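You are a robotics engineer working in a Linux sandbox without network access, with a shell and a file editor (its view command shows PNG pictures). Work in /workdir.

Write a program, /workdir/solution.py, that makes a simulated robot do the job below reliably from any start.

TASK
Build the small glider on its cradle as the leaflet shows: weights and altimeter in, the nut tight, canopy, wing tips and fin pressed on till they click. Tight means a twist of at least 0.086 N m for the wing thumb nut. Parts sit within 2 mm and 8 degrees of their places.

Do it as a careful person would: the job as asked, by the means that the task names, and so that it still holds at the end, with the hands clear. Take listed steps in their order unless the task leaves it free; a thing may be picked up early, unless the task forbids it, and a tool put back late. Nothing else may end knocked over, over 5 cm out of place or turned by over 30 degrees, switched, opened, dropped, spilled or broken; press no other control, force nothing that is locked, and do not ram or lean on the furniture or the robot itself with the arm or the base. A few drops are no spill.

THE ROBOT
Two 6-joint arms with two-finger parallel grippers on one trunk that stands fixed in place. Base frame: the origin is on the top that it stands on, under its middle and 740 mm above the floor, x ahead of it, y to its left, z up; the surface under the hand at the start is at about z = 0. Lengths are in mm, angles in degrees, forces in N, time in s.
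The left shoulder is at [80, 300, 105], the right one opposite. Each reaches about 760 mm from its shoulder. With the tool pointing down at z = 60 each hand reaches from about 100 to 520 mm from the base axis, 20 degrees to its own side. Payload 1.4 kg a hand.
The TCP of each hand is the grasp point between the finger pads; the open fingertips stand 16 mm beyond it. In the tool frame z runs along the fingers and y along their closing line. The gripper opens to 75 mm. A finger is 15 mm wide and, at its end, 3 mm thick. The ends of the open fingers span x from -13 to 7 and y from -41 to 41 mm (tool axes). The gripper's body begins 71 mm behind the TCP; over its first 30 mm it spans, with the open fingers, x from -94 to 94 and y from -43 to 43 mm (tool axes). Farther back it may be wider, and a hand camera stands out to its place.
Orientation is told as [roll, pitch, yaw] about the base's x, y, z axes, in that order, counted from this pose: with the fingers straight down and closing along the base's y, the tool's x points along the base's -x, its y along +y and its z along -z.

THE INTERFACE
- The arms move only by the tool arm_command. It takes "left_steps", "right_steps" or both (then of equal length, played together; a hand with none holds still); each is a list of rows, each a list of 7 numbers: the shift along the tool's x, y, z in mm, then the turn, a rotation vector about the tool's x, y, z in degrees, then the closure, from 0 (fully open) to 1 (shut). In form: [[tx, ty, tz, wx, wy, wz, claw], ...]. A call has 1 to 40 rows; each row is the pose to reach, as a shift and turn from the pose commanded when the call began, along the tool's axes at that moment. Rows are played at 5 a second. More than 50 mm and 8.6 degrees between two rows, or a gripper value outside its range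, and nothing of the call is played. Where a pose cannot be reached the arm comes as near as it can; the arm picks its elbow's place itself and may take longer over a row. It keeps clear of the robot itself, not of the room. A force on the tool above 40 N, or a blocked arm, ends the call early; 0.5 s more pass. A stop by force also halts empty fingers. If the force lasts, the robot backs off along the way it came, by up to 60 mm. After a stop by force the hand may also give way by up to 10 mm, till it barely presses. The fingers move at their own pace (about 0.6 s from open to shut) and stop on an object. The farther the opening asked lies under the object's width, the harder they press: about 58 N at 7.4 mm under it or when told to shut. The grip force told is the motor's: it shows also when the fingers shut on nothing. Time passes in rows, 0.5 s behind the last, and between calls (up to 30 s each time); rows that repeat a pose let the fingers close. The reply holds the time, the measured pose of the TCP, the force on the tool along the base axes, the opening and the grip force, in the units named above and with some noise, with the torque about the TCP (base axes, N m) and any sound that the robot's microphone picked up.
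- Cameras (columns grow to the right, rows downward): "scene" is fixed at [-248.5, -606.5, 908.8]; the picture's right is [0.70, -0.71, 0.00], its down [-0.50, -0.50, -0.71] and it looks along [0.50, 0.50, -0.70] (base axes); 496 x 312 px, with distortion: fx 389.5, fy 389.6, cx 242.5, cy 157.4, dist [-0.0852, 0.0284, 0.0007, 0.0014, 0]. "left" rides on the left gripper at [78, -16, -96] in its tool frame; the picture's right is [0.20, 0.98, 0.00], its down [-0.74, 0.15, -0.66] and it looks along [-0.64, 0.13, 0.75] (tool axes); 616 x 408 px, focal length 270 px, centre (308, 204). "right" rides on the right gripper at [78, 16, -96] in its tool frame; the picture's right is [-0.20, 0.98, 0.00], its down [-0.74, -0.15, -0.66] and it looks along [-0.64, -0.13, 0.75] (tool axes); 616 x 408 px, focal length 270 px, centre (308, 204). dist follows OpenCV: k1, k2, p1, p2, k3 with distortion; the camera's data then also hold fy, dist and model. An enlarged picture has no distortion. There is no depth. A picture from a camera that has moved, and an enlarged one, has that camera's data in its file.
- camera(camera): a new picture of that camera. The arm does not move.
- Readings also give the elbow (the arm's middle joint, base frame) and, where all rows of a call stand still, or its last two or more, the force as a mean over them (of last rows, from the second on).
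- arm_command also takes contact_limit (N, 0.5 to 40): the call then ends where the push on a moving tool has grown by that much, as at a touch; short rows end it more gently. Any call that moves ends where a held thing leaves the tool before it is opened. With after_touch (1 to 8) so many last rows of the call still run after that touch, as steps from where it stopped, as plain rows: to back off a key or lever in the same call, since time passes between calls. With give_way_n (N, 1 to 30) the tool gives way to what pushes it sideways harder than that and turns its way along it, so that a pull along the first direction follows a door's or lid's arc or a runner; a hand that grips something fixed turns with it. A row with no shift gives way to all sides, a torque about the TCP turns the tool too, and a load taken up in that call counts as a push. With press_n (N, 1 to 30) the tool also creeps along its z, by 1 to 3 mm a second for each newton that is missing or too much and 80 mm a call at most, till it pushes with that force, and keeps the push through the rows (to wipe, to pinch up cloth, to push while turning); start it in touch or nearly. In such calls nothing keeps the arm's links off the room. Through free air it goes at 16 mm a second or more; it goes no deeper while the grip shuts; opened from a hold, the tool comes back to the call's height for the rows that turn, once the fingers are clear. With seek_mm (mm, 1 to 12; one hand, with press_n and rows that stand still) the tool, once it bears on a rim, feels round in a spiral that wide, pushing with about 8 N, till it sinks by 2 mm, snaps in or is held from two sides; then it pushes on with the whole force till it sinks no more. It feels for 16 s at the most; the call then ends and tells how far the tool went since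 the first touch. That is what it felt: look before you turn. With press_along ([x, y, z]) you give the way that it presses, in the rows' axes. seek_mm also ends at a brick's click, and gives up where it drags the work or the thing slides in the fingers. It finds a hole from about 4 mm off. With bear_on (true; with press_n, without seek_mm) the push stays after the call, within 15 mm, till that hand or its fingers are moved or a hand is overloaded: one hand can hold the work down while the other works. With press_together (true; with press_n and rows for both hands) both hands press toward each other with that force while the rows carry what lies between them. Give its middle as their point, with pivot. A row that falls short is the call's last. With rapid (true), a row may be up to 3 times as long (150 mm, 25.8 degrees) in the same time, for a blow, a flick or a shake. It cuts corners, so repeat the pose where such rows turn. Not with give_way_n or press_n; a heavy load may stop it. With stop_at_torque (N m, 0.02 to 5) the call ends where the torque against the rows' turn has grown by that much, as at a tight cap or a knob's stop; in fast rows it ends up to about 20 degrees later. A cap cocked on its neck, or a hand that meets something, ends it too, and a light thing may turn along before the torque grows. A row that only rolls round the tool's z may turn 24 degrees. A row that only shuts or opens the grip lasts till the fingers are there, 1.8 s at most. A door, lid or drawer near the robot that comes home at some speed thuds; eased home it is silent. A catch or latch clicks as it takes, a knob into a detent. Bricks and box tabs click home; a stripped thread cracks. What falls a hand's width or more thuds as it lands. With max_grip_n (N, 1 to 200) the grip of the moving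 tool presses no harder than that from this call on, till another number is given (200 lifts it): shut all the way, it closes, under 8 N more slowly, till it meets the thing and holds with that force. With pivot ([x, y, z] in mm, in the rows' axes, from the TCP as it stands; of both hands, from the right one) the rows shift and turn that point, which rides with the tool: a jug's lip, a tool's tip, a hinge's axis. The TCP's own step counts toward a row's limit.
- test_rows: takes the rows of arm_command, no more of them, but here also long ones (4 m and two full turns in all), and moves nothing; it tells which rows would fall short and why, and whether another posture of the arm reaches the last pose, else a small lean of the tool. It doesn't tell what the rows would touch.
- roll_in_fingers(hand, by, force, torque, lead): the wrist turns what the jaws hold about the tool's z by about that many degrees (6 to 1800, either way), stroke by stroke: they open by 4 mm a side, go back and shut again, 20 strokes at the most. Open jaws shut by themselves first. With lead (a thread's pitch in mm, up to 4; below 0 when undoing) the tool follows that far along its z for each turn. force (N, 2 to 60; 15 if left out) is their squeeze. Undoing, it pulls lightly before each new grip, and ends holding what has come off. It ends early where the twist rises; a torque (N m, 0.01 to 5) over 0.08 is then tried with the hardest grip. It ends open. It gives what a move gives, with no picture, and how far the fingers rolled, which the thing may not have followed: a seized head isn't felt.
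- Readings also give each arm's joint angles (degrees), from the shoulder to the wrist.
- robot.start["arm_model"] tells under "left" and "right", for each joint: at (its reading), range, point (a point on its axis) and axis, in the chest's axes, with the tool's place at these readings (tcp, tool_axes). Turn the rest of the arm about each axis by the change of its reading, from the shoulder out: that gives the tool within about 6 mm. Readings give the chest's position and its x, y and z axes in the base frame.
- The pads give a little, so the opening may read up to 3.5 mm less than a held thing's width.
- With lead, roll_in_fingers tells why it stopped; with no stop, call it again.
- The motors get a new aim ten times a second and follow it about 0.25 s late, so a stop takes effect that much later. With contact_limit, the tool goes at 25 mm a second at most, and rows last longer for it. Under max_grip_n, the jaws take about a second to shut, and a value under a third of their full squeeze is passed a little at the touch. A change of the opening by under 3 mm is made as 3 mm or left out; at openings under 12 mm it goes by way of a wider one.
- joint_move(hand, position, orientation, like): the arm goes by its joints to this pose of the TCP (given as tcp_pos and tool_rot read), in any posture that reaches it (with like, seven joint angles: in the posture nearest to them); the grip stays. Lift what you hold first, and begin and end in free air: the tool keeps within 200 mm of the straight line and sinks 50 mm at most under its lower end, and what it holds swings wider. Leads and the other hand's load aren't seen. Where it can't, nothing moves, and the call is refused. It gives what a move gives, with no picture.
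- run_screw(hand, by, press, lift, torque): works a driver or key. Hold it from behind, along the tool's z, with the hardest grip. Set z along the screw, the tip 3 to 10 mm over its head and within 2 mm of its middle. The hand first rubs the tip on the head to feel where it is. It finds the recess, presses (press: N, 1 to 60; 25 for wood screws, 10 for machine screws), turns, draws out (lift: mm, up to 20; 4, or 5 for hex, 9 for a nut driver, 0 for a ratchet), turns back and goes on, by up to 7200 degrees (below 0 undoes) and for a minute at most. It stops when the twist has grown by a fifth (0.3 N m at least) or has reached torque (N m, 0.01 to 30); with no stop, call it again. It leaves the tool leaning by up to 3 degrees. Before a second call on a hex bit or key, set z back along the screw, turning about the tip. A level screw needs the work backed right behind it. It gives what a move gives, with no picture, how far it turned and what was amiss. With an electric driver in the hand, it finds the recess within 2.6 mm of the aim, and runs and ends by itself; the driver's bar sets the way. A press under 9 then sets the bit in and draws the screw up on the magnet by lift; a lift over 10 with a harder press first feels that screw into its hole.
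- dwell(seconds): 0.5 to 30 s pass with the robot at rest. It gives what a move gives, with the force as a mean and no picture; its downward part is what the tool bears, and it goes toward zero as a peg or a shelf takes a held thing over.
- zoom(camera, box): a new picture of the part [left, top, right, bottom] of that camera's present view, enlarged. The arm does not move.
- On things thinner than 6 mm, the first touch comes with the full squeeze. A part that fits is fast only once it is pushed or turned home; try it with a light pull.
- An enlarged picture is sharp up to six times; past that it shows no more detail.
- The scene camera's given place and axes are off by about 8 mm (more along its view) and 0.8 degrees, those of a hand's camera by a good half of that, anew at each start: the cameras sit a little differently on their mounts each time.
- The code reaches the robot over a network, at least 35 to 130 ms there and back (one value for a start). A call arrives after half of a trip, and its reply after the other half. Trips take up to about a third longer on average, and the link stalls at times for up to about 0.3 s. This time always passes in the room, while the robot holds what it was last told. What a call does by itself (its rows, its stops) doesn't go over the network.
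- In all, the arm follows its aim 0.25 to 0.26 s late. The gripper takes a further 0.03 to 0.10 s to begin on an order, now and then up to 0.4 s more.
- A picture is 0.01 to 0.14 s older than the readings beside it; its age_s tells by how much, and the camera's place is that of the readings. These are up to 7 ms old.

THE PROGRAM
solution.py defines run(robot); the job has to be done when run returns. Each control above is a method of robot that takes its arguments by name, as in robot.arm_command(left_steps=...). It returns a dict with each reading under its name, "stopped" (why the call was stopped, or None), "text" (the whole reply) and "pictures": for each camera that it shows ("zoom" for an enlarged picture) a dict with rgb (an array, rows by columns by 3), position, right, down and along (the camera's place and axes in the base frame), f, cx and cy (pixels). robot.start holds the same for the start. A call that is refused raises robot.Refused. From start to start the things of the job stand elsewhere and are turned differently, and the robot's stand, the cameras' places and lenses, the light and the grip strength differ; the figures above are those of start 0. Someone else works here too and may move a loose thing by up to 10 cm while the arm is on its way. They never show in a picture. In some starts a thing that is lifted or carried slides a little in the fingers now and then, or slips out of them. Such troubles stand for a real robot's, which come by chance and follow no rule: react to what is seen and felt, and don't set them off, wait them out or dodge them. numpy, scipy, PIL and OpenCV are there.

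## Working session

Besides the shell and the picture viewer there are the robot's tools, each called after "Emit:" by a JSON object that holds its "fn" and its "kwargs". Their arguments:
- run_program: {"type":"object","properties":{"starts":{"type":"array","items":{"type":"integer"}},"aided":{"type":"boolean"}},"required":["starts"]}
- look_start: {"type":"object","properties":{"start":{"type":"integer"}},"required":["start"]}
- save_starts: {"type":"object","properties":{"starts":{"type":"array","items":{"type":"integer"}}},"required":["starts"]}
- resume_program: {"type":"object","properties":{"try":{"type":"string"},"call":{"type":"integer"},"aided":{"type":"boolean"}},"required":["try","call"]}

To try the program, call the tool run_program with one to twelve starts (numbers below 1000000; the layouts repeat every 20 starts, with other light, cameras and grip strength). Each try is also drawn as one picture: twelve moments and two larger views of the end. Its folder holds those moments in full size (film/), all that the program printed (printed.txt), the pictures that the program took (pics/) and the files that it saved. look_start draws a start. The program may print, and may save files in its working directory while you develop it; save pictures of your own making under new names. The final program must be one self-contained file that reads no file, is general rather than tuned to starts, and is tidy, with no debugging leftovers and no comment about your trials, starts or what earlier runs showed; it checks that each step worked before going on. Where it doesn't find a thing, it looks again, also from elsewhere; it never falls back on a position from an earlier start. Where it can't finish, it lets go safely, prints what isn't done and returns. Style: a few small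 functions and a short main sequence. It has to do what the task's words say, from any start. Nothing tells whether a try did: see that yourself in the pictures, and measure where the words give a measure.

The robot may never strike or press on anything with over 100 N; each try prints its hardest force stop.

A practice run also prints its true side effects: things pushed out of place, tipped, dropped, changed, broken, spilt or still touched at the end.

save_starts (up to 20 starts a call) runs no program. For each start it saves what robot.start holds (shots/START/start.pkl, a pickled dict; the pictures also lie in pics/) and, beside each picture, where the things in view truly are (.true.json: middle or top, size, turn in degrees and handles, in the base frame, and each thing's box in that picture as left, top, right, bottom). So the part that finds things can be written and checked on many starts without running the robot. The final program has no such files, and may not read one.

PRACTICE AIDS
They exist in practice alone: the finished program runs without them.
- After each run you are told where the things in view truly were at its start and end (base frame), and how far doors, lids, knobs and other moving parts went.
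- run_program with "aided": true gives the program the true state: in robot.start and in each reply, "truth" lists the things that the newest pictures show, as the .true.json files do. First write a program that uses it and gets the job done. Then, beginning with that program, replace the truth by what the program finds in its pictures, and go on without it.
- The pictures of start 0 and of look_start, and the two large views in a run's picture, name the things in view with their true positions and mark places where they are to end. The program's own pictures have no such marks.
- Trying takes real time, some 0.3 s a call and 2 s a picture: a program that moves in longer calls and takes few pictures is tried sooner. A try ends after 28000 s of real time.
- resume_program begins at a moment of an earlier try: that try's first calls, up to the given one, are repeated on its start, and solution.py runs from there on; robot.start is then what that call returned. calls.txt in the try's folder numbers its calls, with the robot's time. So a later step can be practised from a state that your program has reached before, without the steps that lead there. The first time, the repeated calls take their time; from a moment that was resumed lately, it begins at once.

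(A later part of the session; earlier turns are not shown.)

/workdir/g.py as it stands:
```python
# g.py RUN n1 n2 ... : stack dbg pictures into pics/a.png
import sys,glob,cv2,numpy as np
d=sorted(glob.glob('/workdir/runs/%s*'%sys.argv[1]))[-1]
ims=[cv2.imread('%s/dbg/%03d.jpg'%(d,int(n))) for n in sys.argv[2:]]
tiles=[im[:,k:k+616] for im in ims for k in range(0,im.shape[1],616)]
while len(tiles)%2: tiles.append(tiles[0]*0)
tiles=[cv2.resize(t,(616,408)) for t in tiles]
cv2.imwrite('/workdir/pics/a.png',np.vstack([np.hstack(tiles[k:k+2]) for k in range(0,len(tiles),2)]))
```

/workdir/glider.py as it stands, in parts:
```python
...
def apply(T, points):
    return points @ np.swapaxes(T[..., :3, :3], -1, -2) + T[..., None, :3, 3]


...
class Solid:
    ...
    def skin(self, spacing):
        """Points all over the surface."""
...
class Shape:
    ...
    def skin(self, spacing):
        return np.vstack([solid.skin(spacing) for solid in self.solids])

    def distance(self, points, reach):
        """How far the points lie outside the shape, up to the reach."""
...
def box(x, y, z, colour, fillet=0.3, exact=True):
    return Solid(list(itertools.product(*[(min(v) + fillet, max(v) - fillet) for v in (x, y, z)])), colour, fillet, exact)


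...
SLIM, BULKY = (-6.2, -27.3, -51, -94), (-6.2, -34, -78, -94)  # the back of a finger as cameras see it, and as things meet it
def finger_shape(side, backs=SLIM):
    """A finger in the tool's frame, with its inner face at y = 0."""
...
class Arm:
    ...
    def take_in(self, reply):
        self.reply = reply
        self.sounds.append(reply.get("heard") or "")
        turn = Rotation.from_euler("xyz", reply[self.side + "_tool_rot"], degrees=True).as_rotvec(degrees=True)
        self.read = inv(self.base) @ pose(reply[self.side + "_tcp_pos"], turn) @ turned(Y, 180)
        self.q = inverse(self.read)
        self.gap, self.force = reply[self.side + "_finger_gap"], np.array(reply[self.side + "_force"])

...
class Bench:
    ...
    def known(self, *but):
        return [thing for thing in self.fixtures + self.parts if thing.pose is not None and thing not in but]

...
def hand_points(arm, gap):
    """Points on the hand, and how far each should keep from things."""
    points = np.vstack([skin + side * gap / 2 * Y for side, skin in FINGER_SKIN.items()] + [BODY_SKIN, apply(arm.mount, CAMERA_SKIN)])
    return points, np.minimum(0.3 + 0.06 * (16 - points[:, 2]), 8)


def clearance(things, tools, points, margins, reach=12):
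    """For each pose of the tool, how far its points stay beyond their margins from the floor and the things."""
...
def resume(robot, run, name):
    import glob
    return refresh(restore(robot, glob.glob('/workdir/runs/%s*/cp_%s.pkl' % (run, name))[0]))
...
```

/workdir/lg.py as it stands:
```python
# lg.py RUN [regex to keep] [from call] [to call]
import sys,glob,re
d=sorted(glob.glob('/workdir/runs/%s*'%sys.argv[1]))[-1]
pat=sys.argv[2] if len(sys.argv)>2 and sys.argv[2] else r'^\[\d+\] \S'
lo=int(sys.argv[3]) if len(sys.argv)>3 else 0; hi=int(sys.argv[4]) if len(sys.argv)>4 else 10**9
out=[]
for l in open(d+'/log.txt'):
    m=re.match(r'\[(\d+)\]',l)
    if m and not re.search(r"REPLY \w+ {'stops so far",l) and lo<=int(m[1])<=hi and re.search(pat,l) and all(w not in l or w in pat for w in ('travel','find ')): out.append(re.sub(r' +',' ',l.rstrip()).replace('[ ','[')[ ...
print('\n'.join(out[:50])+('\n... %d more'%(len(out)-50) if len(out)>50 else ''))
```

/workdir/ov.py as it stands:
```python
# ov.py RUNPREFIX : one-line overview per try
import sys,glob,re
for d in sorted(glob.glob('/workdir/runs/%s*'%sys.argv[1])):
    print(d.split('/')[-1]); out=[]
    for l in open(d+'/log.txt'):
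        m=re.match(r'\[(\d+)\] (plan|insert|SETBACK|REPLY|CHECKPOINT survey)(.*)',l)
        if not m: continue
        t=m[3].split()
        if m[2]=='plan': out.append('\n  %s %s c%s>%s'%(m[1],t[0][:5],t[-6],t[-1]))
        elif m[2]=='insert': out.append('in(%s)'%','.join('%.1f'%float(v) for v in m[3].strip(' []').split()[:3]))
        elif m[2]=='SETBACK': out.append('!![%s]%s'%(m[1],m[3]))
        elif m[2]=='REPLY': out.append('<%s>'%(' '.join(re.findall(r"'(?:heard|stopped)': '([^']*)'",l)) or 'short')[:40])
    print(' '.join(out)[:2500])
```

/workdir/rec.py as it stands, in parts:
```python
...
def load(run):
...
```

```bash
cd /workdir && python ov.py 042 && python lg.py 042_start42 'plan|look|SETBACK|find |travel|hover' 150
```

```text
042_start37

  45 front c0.3>0 in(-0.1,-0.3,4.8) 
  84 rear c0.4>0 in(-0.3,-0.2,3.5) 
  128 altim c0.6>0 in(0.5,-0.3,3.1) 
  175 canop c5.3>0 !![193] canopy the hand meets something 
  203 canop c5.9>0 !![203] canopy there is no room for the hand 
  213 canop c6.8>0 !![213] canopy there is no room for the hand 
  223 canop c7.7>4 !![223] canopy there is no room for the hand 
  233 canop c8.3>5 !![233] canopy there is no room for the hand 
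  243 canop c9.3>0 !![243] canopy there is no room for the hand
042_start42

  50 front c0.3>0 in(-0.7,0.3,4.9) 
  97 rear c7.8>0 in(-0.0,0.3,3.8) 
  143 altim c3.5>0 !![152] altimeter it is not where it was 
  162 altim c4.2>0 !![163] altimeter there is no room for the hand 
  169 altim c4.8>0 !![170] altimeter there is no room for the hand 
  176 altim c7.1>0 !![185] altimeter it is not where it was 
  195 altim c5.2>0 !![196] altimeter there is no room for the hand 
  202 altim c7.8>0 !![203] altimeter there is no room for the hand
042_start46

  51 front c0.3>0 in(-0.5,0.3,4.2) 
  91 rear c21.7>10 !![103] rear weight the fingers met something 
  113 rear c24.5>13 
  140 rear c7.3>0 in(0.0,0.6,3.7) 
  183 altim c1.8>0 !![198] altimeter the fingers met something 
  209 altim c4.0>0 in(-0.1,0.2,6.1) 
  252 canop c0.2>0 in(-1.1,-0.4,1.1) <snap> 
  296 wing c0.7>0 in(0.4,0.3,0.7) 
  343 washe c0.8>0 in(-0.0,-0.1,2.9) 
  379 nut c0.6>0 !![383] nut it is not where it was 
  401 nut c0.6>0 !![410] nut it is not where it was 
  420 nut c1.0>0 in(-0.4,0.5,4.4) 
  597 green c0.5>0 in(-0.3,0.0,1.8) <snap> 
  637 red c0.4>0 in(-0.0,0.1,1.8) <snap> 
  687 tailp c3.9>0 in(-0.2,0.4,6.1) 
  745 fin c7.7>1 
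  776 fin c1.4>0 in(1.2,-0.1,1.3) <snap>
042_start65

  54 front c0.3>0 in(-0.0,-0.5,2.8) 
  103 rear c1.5>0 in(-0.2,-0.3,5.7) 
  145 altim c0.6>0 in(0.4,0.1,3.7) 
  188 canop c4.3>3 
  216 canop c0.2>0 !![231] canopy it is gripped at the wrong height 
  241 canop c2.9>0 !![245] canopy it is not where it was 
  263 canop c0.2>0 !![277] canopy it is gripped at the wrong height 
  287 canop c2.9>0 in(0.9,-0.1,2.8) <snap> 
  343 wing c2.3>0 <stopped in row 5 (right hand): the held > !![364] wing stopped in row 5 (right hand): the held thing left the tool; the commanded pose is now the measured one
[152] look #40 l trust 0.96 [-0.5 -0.7 -0.2 -0.1 0.1 -0.1]
[152] SETBACK altimeter it is not where it was
[155] travel left 1 0.0
[158] travel right 1 0.0
[162] look #41 r trust 0.93 [0.3 -0.6 -0.2 -0.2 0. -0.1]
[162] plan altimeter 4.2 1.9 0.2 2.1 0.4 0
[162] travel right 1 0.0
[163] SETBACK altimeter there is no room for the hand
[165] travel right 1 0.0
[169] look #42 r trust 0.91 [0.1 -0.1 -0.2 -0. 0. 0. ]
[169] plan altimeter 4.8 2.5 0.6 1.7 0.4 0
[169] travel right 1 0.0
[170] SETBACK altimeter there is no room for the hand
[172] travel right 1 0.0
[176] look #43 r trust 0.94 [-0.1 0. -0. 0. 0. -0. ]
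[176] plan altimeter 7.1 3.9 1.4 1.9 0.4 0
[176] travel right 1 0.0
[177] travel left 2 0.0
[181] look #44 l trust 0.95 [0.7 0.9 0.1 -0. -0. 0.2]
[181] hover 0 [0.8 -3.77 -0.01 -2.98 -3.95 0.37] above 27.0 lead [0. 0. 0. 0. 0. 0.]
[182] hover 1 [-0.14 0.33 -0. -0.11 -0.37 0.29] above -0.4 lead [-0.01 0. 0.29 -0.27 -0.08 -0.11]
[185] look #45 l trust 0.95 [-0.8 -0.8 -0.2 0.1 0.2 -0.2]
[185] SETBACK altimeter it is not where it was
[188] travel left 1 0.0
[191] travel right 1 0.0
[195] look #46 r trust 0.91 [0.1 0.2 0.1 0. -0.1 0. ]
[195] plan altimeter 5.2 3.7 1.0 0.5 0.4 0
[195] travel right 1 0.0
[196] SETBACK altimeter there is no room for the hand
[198] travel right 1 0.0
[202] look #47 r trust 0.93 [0. 0.1 0.3 -0. -0. 0. ]
[202] plan altimeter 7.8 5.5 0.2 2.1 0.4 0
[202] travel right 1 0.0
[203] SETBACK altimeter there is no room for the hand
```

```bash
cd /workdir && python lg.py 042_start42 'plan|look|SETBACK|find |travel|hover' 140 153; python g.py 042_start42 39 40 41
```

```text
[143] look #38 r trust 0.87 [0.2 -0.2 0.1 -0.2 0. -0. ]
[143] plan altimeter 3.5 0.9 1.4 1.3 0.4 0
[143] travel right 1 0.0
[144] travel left 2 0.0
[148] look #39 l trust 0.96 [0.3 0.4 0.3 0. -0.3 0.2]
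[148] hover 0 [1.57 -4.26 -0.01 -2.88 -3.59 -0.9 ] above 23.5 lead [0. 0. 0. 0. 0. 0.]
[149] hover 1 [-0.76 -0.24 -0. -0.27 -0.3 -0.21] above -0.2 lead [-0.02 0. 0.34 -0.29 0.03 0.05]
[152] look #40 l trust 0.96 [-0.5 -0.7 -0.2 -0.1 0.1 -0.1]
[152] SETBACK altimeter it is not where it was
```

View /workdir/pics/a.png

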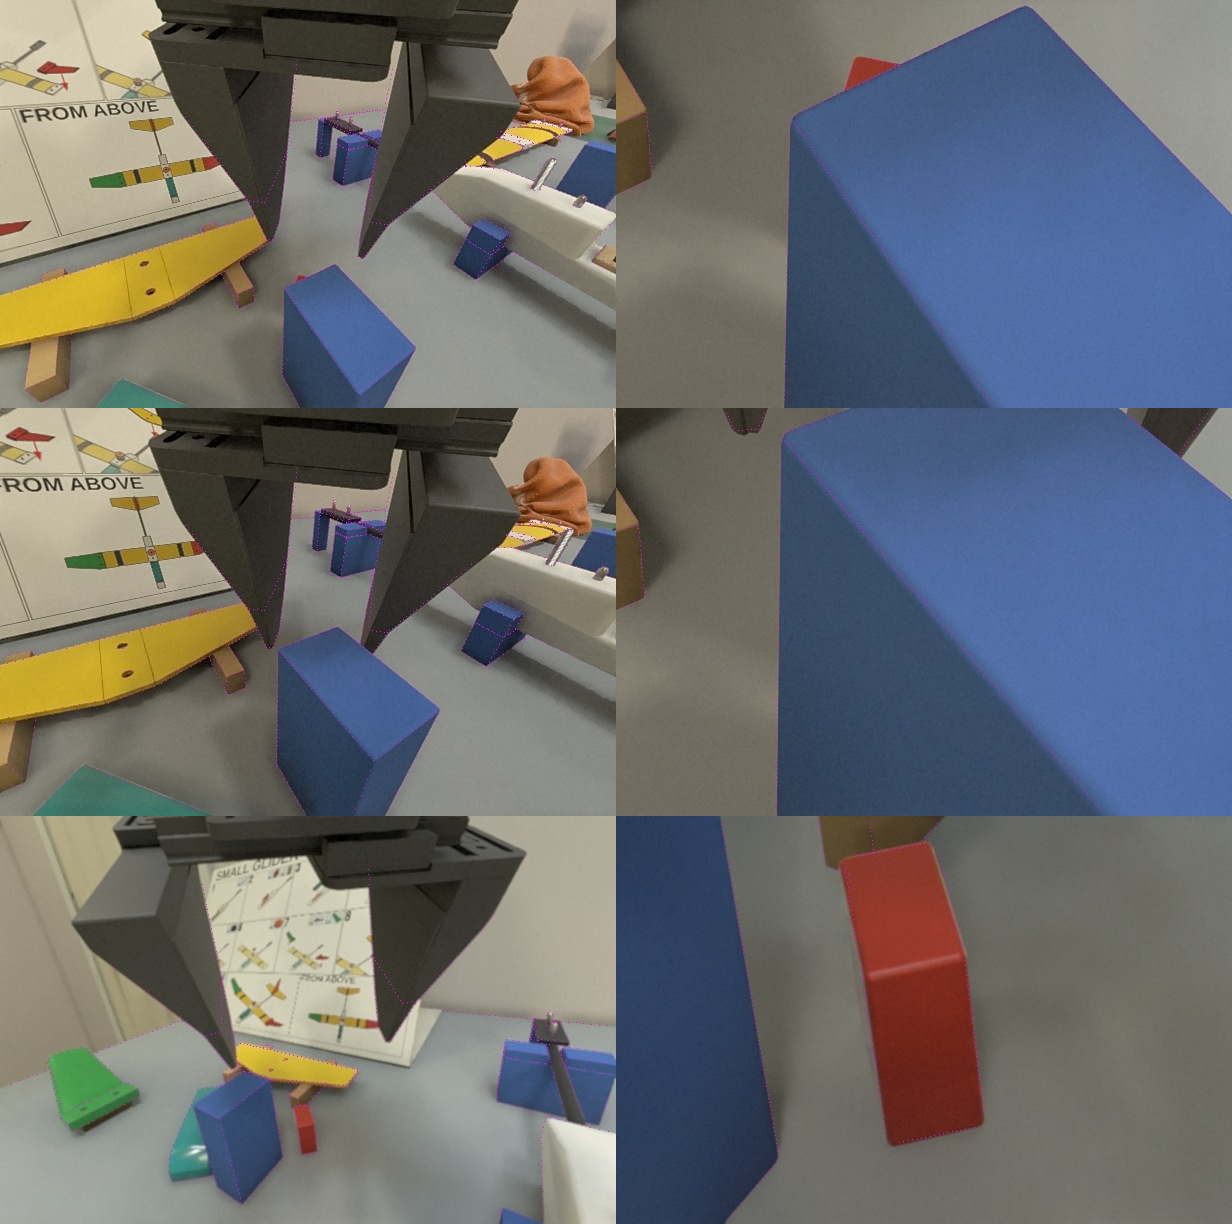

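```bash
cd /workdir && python lg.py 042_start37 'plan|look|SETBACK|travel|hover' 170 204; echo; python lg.py 042_start65 'plan|look|SETBACK|grip|gap|dip|hover' 186 290 | cut -c1-140; python - <<'E'
import glob,pickle
from glider import *
for n,(name,kw,r) in enumerate((lambda f:(pickle.load(f) for _ in range(200)))((lambda f:(pickle.load(f),f)[1])(open(glob.glob('runs/042_start37/rec.pkl')[0],'rb'))),1):
    if 186<n<196: print(n,name,r.get('left_force'),r.get('right_force'),r.get('left_tcp_pos'),r.get('right_tcp_pos'))
E
```

```text
[175] look #42 l trust 0.94 [-0.1 0.1 0.3 -0.1 -0.2 -0.1]
[175] plan canopy 5.3 4.3 0.0 1.0 0.0 0
[175] travel left 4 0.0
[179] look #43 l trust 0.95 [-0.1 -0.4 0.4 -0.6 0.2 0. ]
[179] hover 0 [3.43 -0.86 -0.04 -1.52 -6.03 0.99] above 23.1 lead [0.07 0. -0.41 0.05 0.07 0.1 ]
[180] hover 1 [5.55 -0.08 -0.01 -0.1 -1.87 0.4 ] above 3.7 lead [0.09 0.13 -0.19 -0.7 -0.09 -0.05]
[181] hover 2 [5.84 -0.23 -0.01 -0.06 -1.27 0.11] above 0.9 lead [0.13 0.13 -0.24 -1.19 -0.2 -0.05]
[182] hover 3 [5.75 -0.43 -0.01 -0.04 -1.28 0.41] above 0.9 lead [0.15 0.13 -0.26 -1.68 -0.32 -0.2 ]
[183] hover 4 [5.89 0.16 -0.01 0.07 -1.23 0.4 ] above 0.6 lead [0.2 0.13 -0.32 -2. -0.47 -0.32]
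[184] hover 5 [5.79 0.07 -0.01 0.08 -1.13 0.3 ] above 0.6 lead [0.24 0.13 -0.41 -2. -0.62 -0.41]
[188] look #44 l trust 0.94 [-0.6 -0.4 -0.5 -0.1 0.2 -0. ]
[188] hover 0 [8.73 -1.21 -0.03 -0.68 -3.54 0.41] above 11.5 lead [0.25 0. -0.49 -2. -0.69 -0.48]
[189] hover 1 [8.71 -0.61 -0.02 -0.14 -3.03 0.59] above 9.3 lead [0.24 0.48 -0.12 -2. -0.95 -0.74]
[190] hover 2 [8.99 0.12 -0.02 0.12 -2.82 0.69] above 8.2 lead [0.24 0.95 0.14 -2. -1.29 -1.02]
[191] hover 3 [8.94 0.06 -0.02 0.2 -2.88 0.28] above 8.0 lead [0.21 1.42 0.38 -2. -1.66 -1.18]
[192] hover 4 [9.08 0.27 -0.02 0.28 -3.05 0.18] above 7.8 lead [0.17 1.83 0.65 -2. -2. -1.3 ]
[193] hover 5 [9.67 0.56 -0.02 0.26 -3.15 -0.02] above 7.8 lead [0.17 2. 0.89 -2. -2. -1.31]
[193] SETBACK canopy the hand meets something
[196] travel left 1 0.7
[199] travel left 1 0.0
[203] look #45 l trust 0.89 [0.1 0.2 0.3 -0.2 -0.5 0.3]
[203] plan canopy 5.9 2.2 2.0 1.8 0.0 0
[203] SETBACK canopy there is no room for the hand

[188] look #47 l trust 0.96 [-0.1 0. 0.1 -0.1 -0.1 -0.1]
[188] plan canopy 4.3 0.0 0.0 0.0 0.0 3
[192] look #48 l trust 0.89 [-0.1 0.2 0.2 -0.1 0.1 -0.2]
[192] hover 0 [1.97 -2.94 -0. -3.43 -6.41 -0.03] above 18.8 lead [0.01 0. -0.08 -0.19 0.03 0.03]
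[193] hover 1 [-0.1 -0.4 -0. -0.16 -0.79 0.13] above 1.3 lead [-0.06 0. 0.18 -0.47 -0.05 -0.09]
[196] look #49 l trust 0.90 [0.6 0.5 -0.2 -0.1 0. 0.3]
[196] hover 0 [2.61 -2.83 -0. -1.45 -3.89 -0.19] above 14.2 lead [-0.06 0. 0.18 -0.47 -0.05 -0.09]
[197] hover 1 [0.07 -0.86 -0. 0.06 -0.14 -0.1 ] above 2.1 lead [-0.16 0. 0.18 -0.51 -0.1 -0.15]
[197] dip above 9.0 [-2.3 0.3 -9. 1. 2. -0.1] [1.2 0.3 -0.1] [-0.31 0.55 0.17 -0.56 -0.17 -0.23]
[198] dip above -0.2 [-0.4 -0.4 0.2 0.1 0.1 -0.1] [-0.6 0.5 -0.3] [-0.23 0.56 0.09 -0.32 -0.12 -0.15]
[199] gap 27.1 27.5
[202] look #50 l trust 0.90 [0.3 -0.4 0.1 0. -0. 0. ]
[202] grip [0.6 0.2 -0.84 -0. -0.1 -0.33] True -0.8
[207] look #51 l trust 0.94 [0.4 1.7 0.6 0.2 -0.1 0. ] canop:0.94/17 grip [0. -0.1 0.1 -0. -0.1 0.3]
[207] hover 0 [3.24 -9.56 -0. -5.4 -3.92 -0.81] above 20.6 lead [-0.16 0. 0.18 -0.51 -0.1 -0.15]
[208] hover 1 [-0.48 0.84 -0. -0.1 -0.01 -0.13] above 3.2 lead [-0.13 0.16 0.3 -0.55 -0.08 -0.07]
[208] dip above 14.7 [-2.4 3.3 -14.7 2. 1.8 -0.1] [-0.3 -0.1 1.3] [-0.09 0.41 0.49 -0.61 -0.04 0.05]
[209] dip above 1.8 [-0.5 1.1 -1.8 0.3 0.5 -0. ] [-2. 1.2 3.4] [0.03 1.31 -0.06 0.05 0.09 0.05]
[210] dip above 1.6 [-0.9 0.7 -1.6 0.3 0.5 -0.1] [-1.4 1.4 5.4] [-0.09 1.72 -0.09 0.09 0.09 0.03]
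[216] look #52 l trust 0.92 [0.2 0.2 0.1 -0.1 0.1 -0. ]
[216] plan canopy 0.2 0.0 0.2 0.0 0.0 0
[221] look #53 l trust 0.95 [-1.1 0.2 -0.4 0.1 0.1 -0.4]
[221] hover 0 [4.38 -5.45 -0. -3.63 -5.01 0.87] above 16.6 lead [-0.13 0. 0.3 -0.55 -0.08 -0.07]
[222] hover 1 [0.11 0.09 -0. 0.15 0.28 0.27] above -1.7 lead [-0.1 0. 0.18 -0.39 -0.05 -0.15]
[225] look #54 l trust 0.92 [1.2 1.4 -0.1 0.1 -0.1 0.3]
[225] hover 0 [0.97 -3.19 -0. -1.52 -1.51 -0.09] above 9.7 lead [-0.1 0. 0.18 -0.39 -0.05 -0.15]
[226] hover 1 [0.3 0.67 -0. -0.02 -0.05 0.07] above 3.9 lead [-0.05 0.3 0.22 -0.42 -0.06 -0.13]
[226] dip above 12.4 [-1.8 2.6 -12.4 1.7 1.9 0.1] [0.5 0. 1.9] [0.02 0.74 0.29 -0.47 -0.07 -0.09]
[227] dip above -2.7 [0.9 0.5 2.7 -0.1 -0.1 0.1] [-0.9 1.9 -0.4] [0.07 0.55 -0.2 0.11 -0.08 -0.11]
[228] gap 27.1 27.5
[231] look #55 l trust 0.89 [-0.4 -0.6 0.2 -0.1 -0.1 -0.1]
[231] grip [-1.97 0.16 -3.07 -0.06 -0.02 -0.25] True -3.4
[231] SETBACK canopy it is gripped at the wrong height
[241] look #56 l trust 0.93 [0.5 0.1 0.6 0. -0.1 0.2]
[241] plan canopy 2.9 2.7 0.2 0.0 0.0 0
[245] look #57 l trust 0.64 [-0.3 -1.2 -0.5 -0.1 -0.1 -0.5] canop:0.01/190
[245] SETBACK canopy it is not where it was
[255] look #58 l trust 0.74 [0.6 -0.5 0.4 0. -0. 0.4] canop:0.00/178
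[258] look #59 l trust 0.92 [0.2 -0.2 -0.2 -0. 0.1 -0. ]
[262] look #61 l trust 0.93 [-0.8 -1.3 0.6 -0.2 -0.1 -0.3]
[263] plan canopy 0.2 0.0 0.2 0.0 0.0 0
[267] look #63 l trust 0.97 [-1.4 0.4 -0.1 -0.1 0. 0.1]
[267] hover 0 [7.36 -2.04 -0. -1.76 -5.84 -0.23] above 19.7 lead [0. 0. 0. 0. 0. 0.]
[268] hover 1 [-0.32 -0.02 -0. -0.14 -0.54 -0.31] above 3.4 lead [-0.03 0.09 0.23 -0.25 -0.02 0.1 ]
[271] look #64 l trust 0.95 [-0. -0.5 -0. 0.2 0.1 -0. ]
[271] hover 0 [2.53 -0.84 -0. -1.35 -3.2 -0.25] above 15.6 lead [-0.03 0. 0.23 -0.25 -0.02 0.1 ]
[272] hover 1 [-0.04 0.75 -0. -0.05 -0.08 -0.06] above 2.6 lead [0.03 0. 0.3 -0.3 -0.01 0.18]
[272] dip above 10.3 [-2.4 1.8 -10.3 0.8 2.1 -0. ] [-0.4 0.4 0. ] [0.12 0.43 0.4 -0.39 0.01 0.3 ]
[273] dip above -3.0 [0.4 0. 3. -0.1 -0.5 -0.2] [0.2 -0.9 -0.2] [-0.04 0.05 0.12 -0.04 -0.08 0.28]
[274] gap 27.1 27.5
... 5 more
187 camera None None None None
188 zoom None None None None
189 arm_command [-2.6, 2.3, 6.3] [0.6, 0.0, -0.4] [325.9, 180.5, 46.3] [263.7, -354.8, 196.1]
190 arm_command [-5.8, 2.1, 7.8] [0.3, 0.2, 0.3] [325.4, 179.8, 45.2] [263.7, -354.8, 196.1]
191 arm_command [-4.8, 2.5, 10.6] [0.5, 0.1, 0.4] [325.4, 179.9, 45.0] [263.7, -354.8, 196.1]
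192 arm_command [-5.9, 2.6, 11.8] [-0.4, -0.1, 0.2] [325.2, 179.7, 44.8] [263.7, -354.8, 196.1]
193 arm_command [-6.2, 3.7, 13.4] [-0.1, -0.1, 0.3] [324.6, 179.4, 44.8] [263.7, -354.8, 196.1]
194 arm_command [-1.4, 0.2, 5.4] [-0.6, -0.2, 0.4] [324.4, 179.3, 45.6] [263.7, -354.8, 196.1]
195 arm_command [-1.7, 0.6, 3.7] [0.2, -0.4, 0.0] [320.5, 180.3, 45.8] [263.7, -354.8, 196.1]
```

```bash
cd /workdir && python g.py 042_start37 43 44 45
```

```text
(no output)
```

View /workdir/pics/a.png

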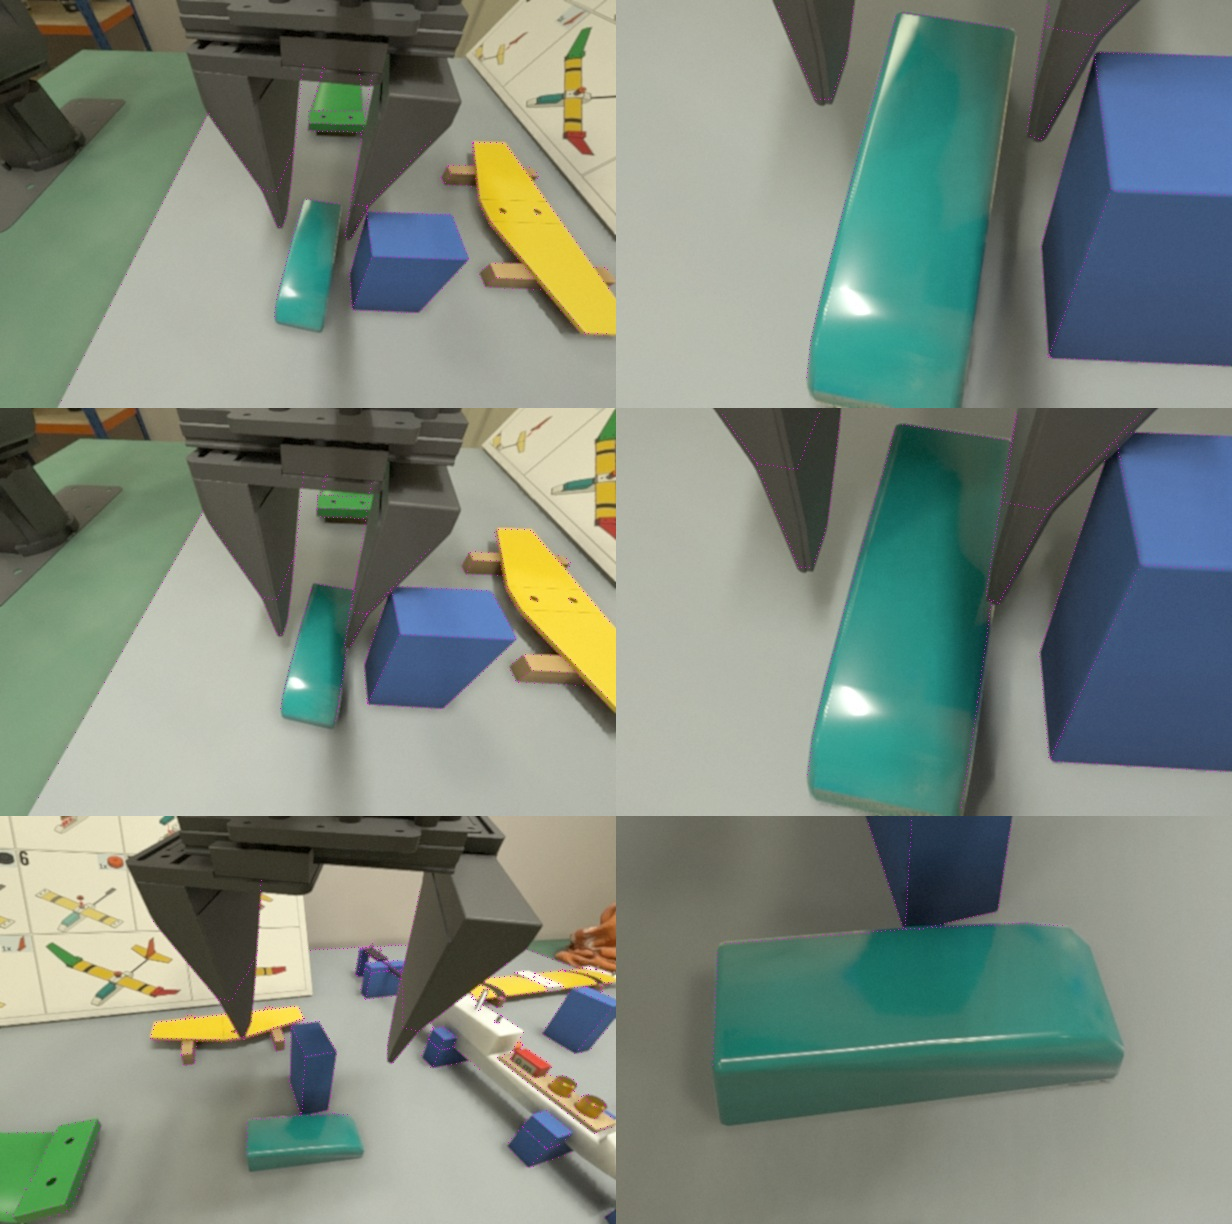

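```bash
cd /workdir && cat rec.py; ls runs/042_start37/cp_*; cat > t.py <<'E'
from glider import *
import glob
f=open('runs/042_start37/rec.pkl','rb'); st=pickle.load(f); calls=[None]
try:
    while 1: calls.append(pickle.load(f))
except EOFError: pass
class R: start={}
b=resume(R,'042_start37','p2_2'); a=b.arms[0]
sup=Shape([box((-59.9, -20.2), (152.1, 175.7), (9, 74), "blue")])
sk=sup.skin(1.5)
for n in (175+1,180,182,184,189,193):
    a.take_in(calls[n][2]); T=a.tool
    P=apply(inv(T),sk); 
    for side in (1,-1):
        d=finger_shape(side,BULKY).distance(P-side*a.gap/2*Y,30); k=d.argmin()
        if d[k]<20: print(n,a.gap,side,'dist %.1f'%d[k],'at',(P[k]-side*a.gap/2*Y).round(1),'planner',clearance(b.known(b.canopy),T[None],*hand_points(a,a.gap)).round(1),a.force, T[:3,2])
E
python t.py
```

```text
import pickle,glob,cv2
def load(run):
    d=sorted(glob.glob('/workdir/runs/%s*'%run))[-1]; f=open(d+'/rec.pkl','rb'); out=[]
    try:
        while True: out.append(pickle.load(f))
    except EOFError: pass
    for n,k,r in out[1:]:
        for p in (r.get('pictures') or {}).values():
            if p['rgb'].ndim<3: p['rgb']=cv2.imdecode(p['rgb'],1)
    return out
runs/042_start37/cp_in0.pkl
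runs/042_start37/cp_in1.pkl
runs/042_start37/cp_in2.pkl
runs/042_start37/cp_p0_0.pkl
runs/042_start37/cp_p0_1.pkl
runs/042_start37/cp_p0_2.pkl
runs/042_start37/cp_p1_0.pkl
runs/042_start37/cp_p1_1.pkl
runs/042_start37/cp_p1_2.pkl
runs/042_start37/cp_p2_0.pkl
runs/042_start37/cp_p2_1.pkl
runs/042_start37/cp_p2_2.pkl
runs/042_start37/cp_ready.pkl
runs/042_start37/cp_survey.pkl
176 32.9 -1 dist 3.0 at [-0.3 -7.9 -0.4] planner [2.7] [-0.9  0.2  0.9] [ 0.01 -0.   -1.  ]
180 32.9 -1 dist 3.2 at [ -0.6 -12.7 -19.8] planner [2.6] [0.1 1.5 2.1] [ 0.01 -0.01 -1.  ]
182 32.5 -1 dist 3.2 at [ -0.3 -13.7 -22.6] planner [2.] [-1.9  1.   0.7] [ 0.01 -0.01 -1.  ]
184 32.5 -1 dist 3.2 at [ -0.7 -13.8 -22.8] planner [1.7] [-1.8  1.1  1.6] [ 0.01 -0.01 -1.  ]
189 32.5 -1 dist 2.4 at [ -0.1 -13.9 -25.3] planner [1.7] [-2.6  2.3  6.3] [ 0.02 -0.01 -1.  ]
193 32.5 -1 dist 2.7 at [ -0.8 -14.8 -27. ] planner [1.1] [-6.2  3.7 13.4] [ 0.01 -0.02 -1.  ]
```

```bash
cd /workdir && python lg.py 042_start65 'plan|look|SETBACK|grip|gap|dip|hover|REPLY|travel|find ' 343 400 | cut -c1-170; python - <<'E'
from rec import *
c=load('042_start65')
for n in range(357,372):
    name,kw,r=c[n]
    print(n,name,len(kw.get('right_steps',[])),r.get('right_tcp_pos'),r.get('right_tool_rot'),r.get('right_force'),r.get('right_finger_gap'),r.get('heard'),r.get('stopped'))
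print(c[364][2]['text'])
E
```

```text
[343] look #75 l trust 0.92 [-1.1 -0.1 -1.4 0.1 0.2 -0. ]
[343] plan wing 2.3 0.9 0.6 0.8 0.8 0
[343] travel left 1 0.0
[345] travel right 1 0.0
[349] look #76 r trust 0.95 [-0.1 -0.7 -1.5 0.7 0.2 0.1]
[349] hover 0 [5.78 2.88 -0.01 -0.16 -4.88 1.02] above 21.3 lead [0. 0. 0. 0. 0. 0.]
[350] hover 1 [-0.46 -0.04 -0. -0.2 -0.12 -0.11] above -4.3 lead [0.03 -0.36 0.19 -0.14 0.08 0.08]
[351] hover 2 [0.24 -0.3 -0. 0.29 -0.11 0.03] above -3.6 lead [-0.03 -0.59 0.23 -0.19 -0.03 0. ]
[354] look #77 r trust 0.95 [-0.5 1.5 -0.1 -0. 0. 0.2]
[354] hover 0 [1.25 -2.02 -0. 0.34 -0.86 -0.21] above 2.3 lead [-0.03 0. 0.23 -0.19 -0.03 0. ]
[355] hover 1 [1.35 -0.92 -0. 0.02 -0.13 -0.05] above -4.0 lead [-0.08 -0.14 0.08 -0.17 -0.04 -0.03]
[356] hover 2 [0.06 0.21 -0. 0.01 0.16 -0.01] above -3.3 lead [-0.07 -0.26 -0.05 -0.06 -0.04 -0.02]
[356] dip above 10.5 [-1.3 0.2 -10.5 -0. 1.6 -0. ] [0.6 0.1 -0.7] [-0.06 -0.43 -0.25 0.11 -0.05 0. ]
[357] dip above 3.0 [-0.9 -0.2 -3. -0. 0.4 -0.1] [-0.3 -0.2 -0.9] [-0.11 0.62 0.26 -0.22 -0.04 0.05]
[358] dip above -0.6 [0.3 -0.2 0.6 0. -0.2 -0.1] [-0.3 -0.3 0.8] [-0.1 0.46 0.27 -0.41 -0.04 0.1 ]
[359] gap 57.4 58
[362] look #78 r trust 0.93 [0.5 -0. 0.3 0. -0. 0. ]
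[362] grip [0.27 0.05 -0.59 0.04 0.09 0.09] True -0.5
[363] travel right 5 0.0
[364] REPLY arm_command {'stopped': 'stopped in row 5 (right hand): the held thing left the tool; the commanded pose is now the measured one', 'stoppe
[364] SETBACK wing stopped in row 5 (right hand): the held thing left the tool; the commanded pose is now the measured one
[367] travel right 1 0.0
[369] travel right 1 0.0
[373] look #79 r trust 0.12 [-0.4 0.1 -0.1 -0. 0.1 -0.1] board:0.21/98 wing:0.08/826
[373] travel right 1 0.0
[376] look #80 r trust 0.77 [0.2 -0.1 0.1 0. 0. -0. ]
[377] find wing [[0.49, 0.49, 0.94], [0.51, 0.51, 0.94], [0.06, 0.06, 0.93], [-0.01, -0.01, 0.9]] [87.3 -233.3 9.1 0.5 -0.7 -0.2] #81
[377] travel right 1 0.0
[380] look #82 r trust 0.78 [0.8 1.4 0.6 0.1 0. 0.3] wing:0.57/181
[380] travel right 1 0.0
[383] look #83 r trust 0.54 [-0.7 0.4 -0.2 -0. -0. -0.2] board:0.55/153
[383] travel right 1 0.0
[386] look #84 r trust 0.68 [-1.8 0.3 -0.4 0.2 0.2 0.1] board:0.51/58
[387] find wing [[0.48, 0.45, 0.91], [0.47, 0.45, 0.92], [0.33, 0.33, 0.98], [0.33, 0.33, 0.99]] [81.7 -200.7 9.1 -0. 0.3 179.5] #85
[387] travel right 1 0.0
[391] look #86 r trust 0.81 [-0.2 0.9 0.6 0. 0.1 0.1]
[392] find wing [[0.42, 0.42, 0.88], [0.4, 0.38, 0.9], [0.22, 0.22, 0.96], [0.21, 0.21, 0.96]] [82.3 -286.4 9. -0.2 -0. 0.7] #87
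[392] travel right 1 0.0
[396] look #88 r trust 0.70 [-0.5 -0. -0.4 -0. 0.1 -0.2] board:0.52/58
[397] find wing [[0.49, 0.46, 0.91], [0.47, 0.44, 0.91], [0.32, 0.32, 0.99], [0.33, 0.33, 0.97]] [81.5 -200.9 9.1 -0.1 0.6 179.5] #89
[397] travel right 1 0.0
[398] travel left 1 0.0
357 arm_command 7 [496.3, -266.3, 41.4] [1.7, -19.5, 92.1] [-0.3, -0.2, -0.9] 75.0 None None
358 arm_command 4 [495.0, -266.4, 37.9] [2.4, -19.5, 91.9] [-0.3, -0.3, 0.8] 75.0 None None
359 arm_command 5 [494.9, -265.9, 37.8] [2.4, -19.5, 91.8] [-0.7, -0.7, 0.7] 57.4 None None
360 dwell 0 [494.9, -265.9, 37.8] [2.4, -19.5, 91.8] [-0.5, 0.1, 1.2] 57.4 None None
361 camera 0 None None None None None None
362 zoom 0 None None None None None None
363 arm_command 9 [494.9, -266.0, 70.1] [2.8, -19.5, 91.8] [-2.8, 0.7, -1.7] 57.4 None None
364 arm_command 18 [482.8, -194.0, 103.5] [1.0, -18.8, 92.7] [-2.4, 0.4, -2.1] 0.0 None stopped in row 5 (right hand): the held thing left the tool; the commanded pose is now the measured one
365 arm_command 3 [482.8, -194.1, 103.4] [1.0, -18.8, 92.7] [0.7, -0.6, 0.8] 0.0 None None
366 arm_command 9 [482.3, -195.6, 130.7] [-2.8, -19.3, 93.8] [4.5, 0.1, 1.1] 0.0 None None
367 joint_move 0 [482.3, -195.1, 130.5] [-2.8, -19.3, 93.9] [3.1, 0.3, 0.9] 0.0 None None
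368 arm_command 20 [265.7, -353.9, 198.4] [0.2, -14.9, -14.4] [1.8, 0.6, 0.4] 75.0 None None
369 joint_move 0 [264.9, -354.5, 197.7] [0.2, -14.8, -14.5] [0.8, -0.4, 0.3] 75.0 None None
370 arm_command 12 [442.6, -205.4, 186.8] [-1.1, -27.6, 17.3] [-2.7, -0.5, -1.4] 75.0 None None
371 dwell 0 [442.6, -205.3, 186.9] [-1.1, -27.6, 17.3] [-1.5, -1.3, -1.4] 75.0 None None
clock: 502.0
left_tcp_pos: [264.2, 355.5, 194.0]
left_tool_rot: [0.7, -14.8, 14.4]
left_force: [0.8, 0.0, 0.0]
left_moment: [0.04, -0.01, 0.0]
left_finger_gap: 75.0
left_finger_force: 0.0
left_joint angles: [-14.6, -14.8, 0.0, 100.7, 79.2, 90.6, -0.2]
left_elbow: [14.1, 287.9, 360.0]
right_tcp_pos: [482.8, -194.0, 103.5]
right_tool_rot: [1.0, -18.8, 92.7]
right_force: [-2.4, 0.4, -2.1]
right_moment: [-0.03, -0.01, 0.0]
right_finger_gap: 0.0
right_finger_force: 34.5
right_joint angles: [12.4, 38.4, 0.0, 56.8, 82.5, 71.3, -80.0]
right_elbow: [239.9, -259.8, 312.0]
right joints allow a turn about the tool's z of: [30.0, -30.0]
chest position: [0.0, -0.1, 104.8]
chest axes: [[1.0, 0.0, 0.0], [0.0, 1.0, 0.0], [0.0, 0.0, 1.0]]
stopped in row 5 (right hand): the held thing left the tool; the commanded pose is now the measured one
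```

```bash
cd /workdir && python lg.py 042_start46 'plan|SETBACK|grip|gap|dip' 91 135 | cut -c1-150; python lg.py 042_start46 'plan|SETBACK|grip|gap|dip|hover' 183 199 | cut -c1-150;  python lg.py 042_start46 'plan|look|SETBACK|find ' 379 425 | cut -c1-150
```

```text
[91] plan rear weight 21.7 5.4 4.8 0.2 0.3 10
[101] dip above 7.9 [-3.7 4.9 -7.9 3.2 2.4 0.2] [-0.1 -0.1 0.8] [0. 0.23 0.37 -0.36 0.01 -0.08]
[102] dip above 2.3 [-1.5 1.1 -2.3 -0.2 0.2 0.2] [0.8 -0.6 5.9] [0.09 1.16 0.77 -0.7 0.19 -0.02]
[103] dip above 2.2 [-1.8 1.3 -2.2 -1. -0.5 0.1] [1.4 -3.3 8.5] [0.01 1.21 1.42 -1.18 0.18 -0.04]
[103] SETBACK rear weight the fingers met something
[113] plan rear weight 24.5 8.2 4.8 0.2 0.3 13
[122] dip above 8.5 [-3.5 5.1 -8.5 3.4 2.5 0.2] [0.7 0.3 0.2] [0.08 0.61 0.33 -0.41 -0.05 -0.08]
[123] dip above 1.5 [-0.6 0.7 -1.5 -0.1 0. 0.1] [-0.2 -1.1 5.2] [0.08 1.28 0.56 -0.53 0.02 -0.07]
[124] dip above 1.6 [-0.9 0.9 -1.6 -1. -0.6 0.1] [0.4 -2. 8.6] [0.09 1.27 1.26 -1.06 0.06 -0.07]
[125] gap 10.7 12
[128] grip [1.46 0.11 1.02 0.06 -0.9 0.1 ] True 1.7
[132] look #35 l trust 0.87 [-1.6 -0.2 -0.2 0.1 -0.1 -0.2] grip [0. 0. 0. 0. 0. 0.]
[133] dip above 14.3 [-2.4 2.4 -14.3 1.7 1.6 0.1] [0.2 0. 0.8] [0.02 0.22 0.71 -0.67 0.02 -0.15]
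[134] dip above 2.4 [0.1 0.2 -2.4 0.1 0.3 0. ] [-1.7 1.4 5.2] [0.16 1.47 0.14 -0.17 0.08 0.04]
[183] plan altimeter 1.8 0.8 0.6 0.4 0.4 0
[187] hover 0 [2.28 -4.26 -0.02 -4.34 -3.38 -1.55] above 17.7 lead [0.04 0. 0.01 -0.01 0.16 0.15]
[188] hover 1 [0.13 0.28 -0.01 -0.19 -0.22 -0.17] above 0.2 lead [0.05 0. 0.18 -0.21 0.13 0.23]
[191] hover 0 [0.92 -0.77 -0.02 -1.75 -1.2 -0.07] above 10.3 lead [0.05 0. 0.18 -0.21 0.13 0.23]
[192] hover 1 [-0.04 1.16 -0.01 0.03 -0.21 0.29] above 3.5 lead [0.05 0.24 0.27 -0.25 0.05 0.11]
[193] hover 2 [-1.3 0.24 -0.01 -0.47 0.31 0.35] above 3.4 lead [0.07 0.4 0.33 -0.24 0.25 -0.03]
[194] hover 3 [-2.02 -1.14 -0.01 -0.44 0.57 -0.11] above 3.1 lead [0.03 0.56 0.32 -0.16 0.54 -0.04]
[195] hover 4 [-1.28 -1.83 -0.01 -0.91 0.53 -0.06] above 2.8 lead [0.05 0.56 0.34 -0.24 0.92 -0.02]
[196] hover 5 [-2.25 -0.35 -0.01 -0.51 0.65 -0.04] above 2.7 lead [0.04 0.56 0.4 -0.17 1.25 -0.02]
[197] dip above 12.5 [-3.2 2. -12.5 1.6 1.9 -0.1] [-0.5 0.1 3.8] [0.04 0.71 0.54 0.09 1.98 0.06]
[198] dip above 11.6 [-3.6 1.8 -11.6 0.5 2.1 0. ] [-1.4 1.6 7.4] [0.29 2.31 0.98 -0.46 2.72 0.15]
[198] SETBACK altimeter the fingers met something
[379] look #77 r trust 0.95 [0.7 0.4 -0.1 0. -0.1 -0.1]
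[379] plan nut 0.6 0.6 0.0 0.0 0.0 0
[383] look #78 r trust 0.40 [-0.3 -0.3 -0.3 -0. 0.2 -0.1] nut:0.00/232
[383] SETBACK nut it is not where it was
[393] look #79 r trust 0.49 [0. -0. -0.1 -0. 0.1 -0. ] nut:0.00/208
[396] look #80 r trust 0.91 [0.5 -1.1 -0.1 -0.1 -0. -0.3]
[397] find nut [[0.98, 0.98, 1.0]] [-30.6 -206.5 9. 0. -0. -3.4] #81
[400] look #82 r trust 0.94 [-0.1 0.2 0.1 0.1 0. 0.2]
[401] find nut [[1.45, 0.98, 1.0]] [-30.7 -206.6 9. 0. -0. -2.5] #83
[401] plan nut 0.6 0.6 0.0 0.0 0.0 0
[406] look #84 r trust 0.96 [0.6 1.1 0.4 0.2 -0.1 0.3]
[410] look #85 r trust 0.97 [0.3 -0.6 -0.3 -0.1 0. -0.2]
[410] SETBACK nut it is not where it was
[420] look #86 r trust 0.95 [0.3 -0.9 0.4 0. -0.2 -0. ]
[420] plan nut 1.0 0.6 0.4 0.1 0.0 0
[424] look #87 r trust 0.96 [1. 1.7 -0.4 0.3 -0.1 0.2]
```

```bash
cd /workdir && grep -l "left the tool" runs/*/log.txt runs/*/printed.txt | head -20; echo; for d in runs/0[34]*; do [ -f $d/log.txt ] && echo -n "$(basename $d):$(grep -c '\] grip ' $d/log.txt) "; done; echo; grep -h "look.*grip \[" runs/0[34]*/log.txt | python -c "
import sys,re,numpy as np
for l in sys.stdin:
    v=np.array(re.search(r'grip \[(.*)\]',l)[1].split(),float)
    if np.linalg.norm(v[:3])>2.5 or np.linalg.norm(v[3:])>5: print(re.sub(' +',' ',l.strip())[:160])
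" | head -30
```

```text
runs/027_start0/log.txt
runs/042_start65/log.txt
runs/027_start0/printed.txt
runs/042_start65/printed.txt

030_start0:0 032_start0:0 033_start21:12 033_start25:3 033_start30:3 033_start33:3 034_start25:8 034_start30:2 035_start30:0 036_start25:0 037_start41:3 037_start50:5 038_start61:11 038_start70:8 039_start48:3 039_start81:12 040_start25:1 041_start22:0 041_start26:1 041_start45:11 041_start53:13 042_start37:3 042_start42:2 042_start46:13 042_start65:8 
[344] look #69 r trust 0.94 [-0.5 1.2 0.2 -0.1 -0.1 0.2] wing:0.97/606 grip [ 0.9 0.1 4.6 -0.4 0.1 0.5]
[722] look #129 l trust 0.84 [-0.1 0.2 0.8 -0.1 -0.1 -0.1] tailp:0.72/126 grip [ -2.7 0. 4. -0. -25.5 0.4]
```

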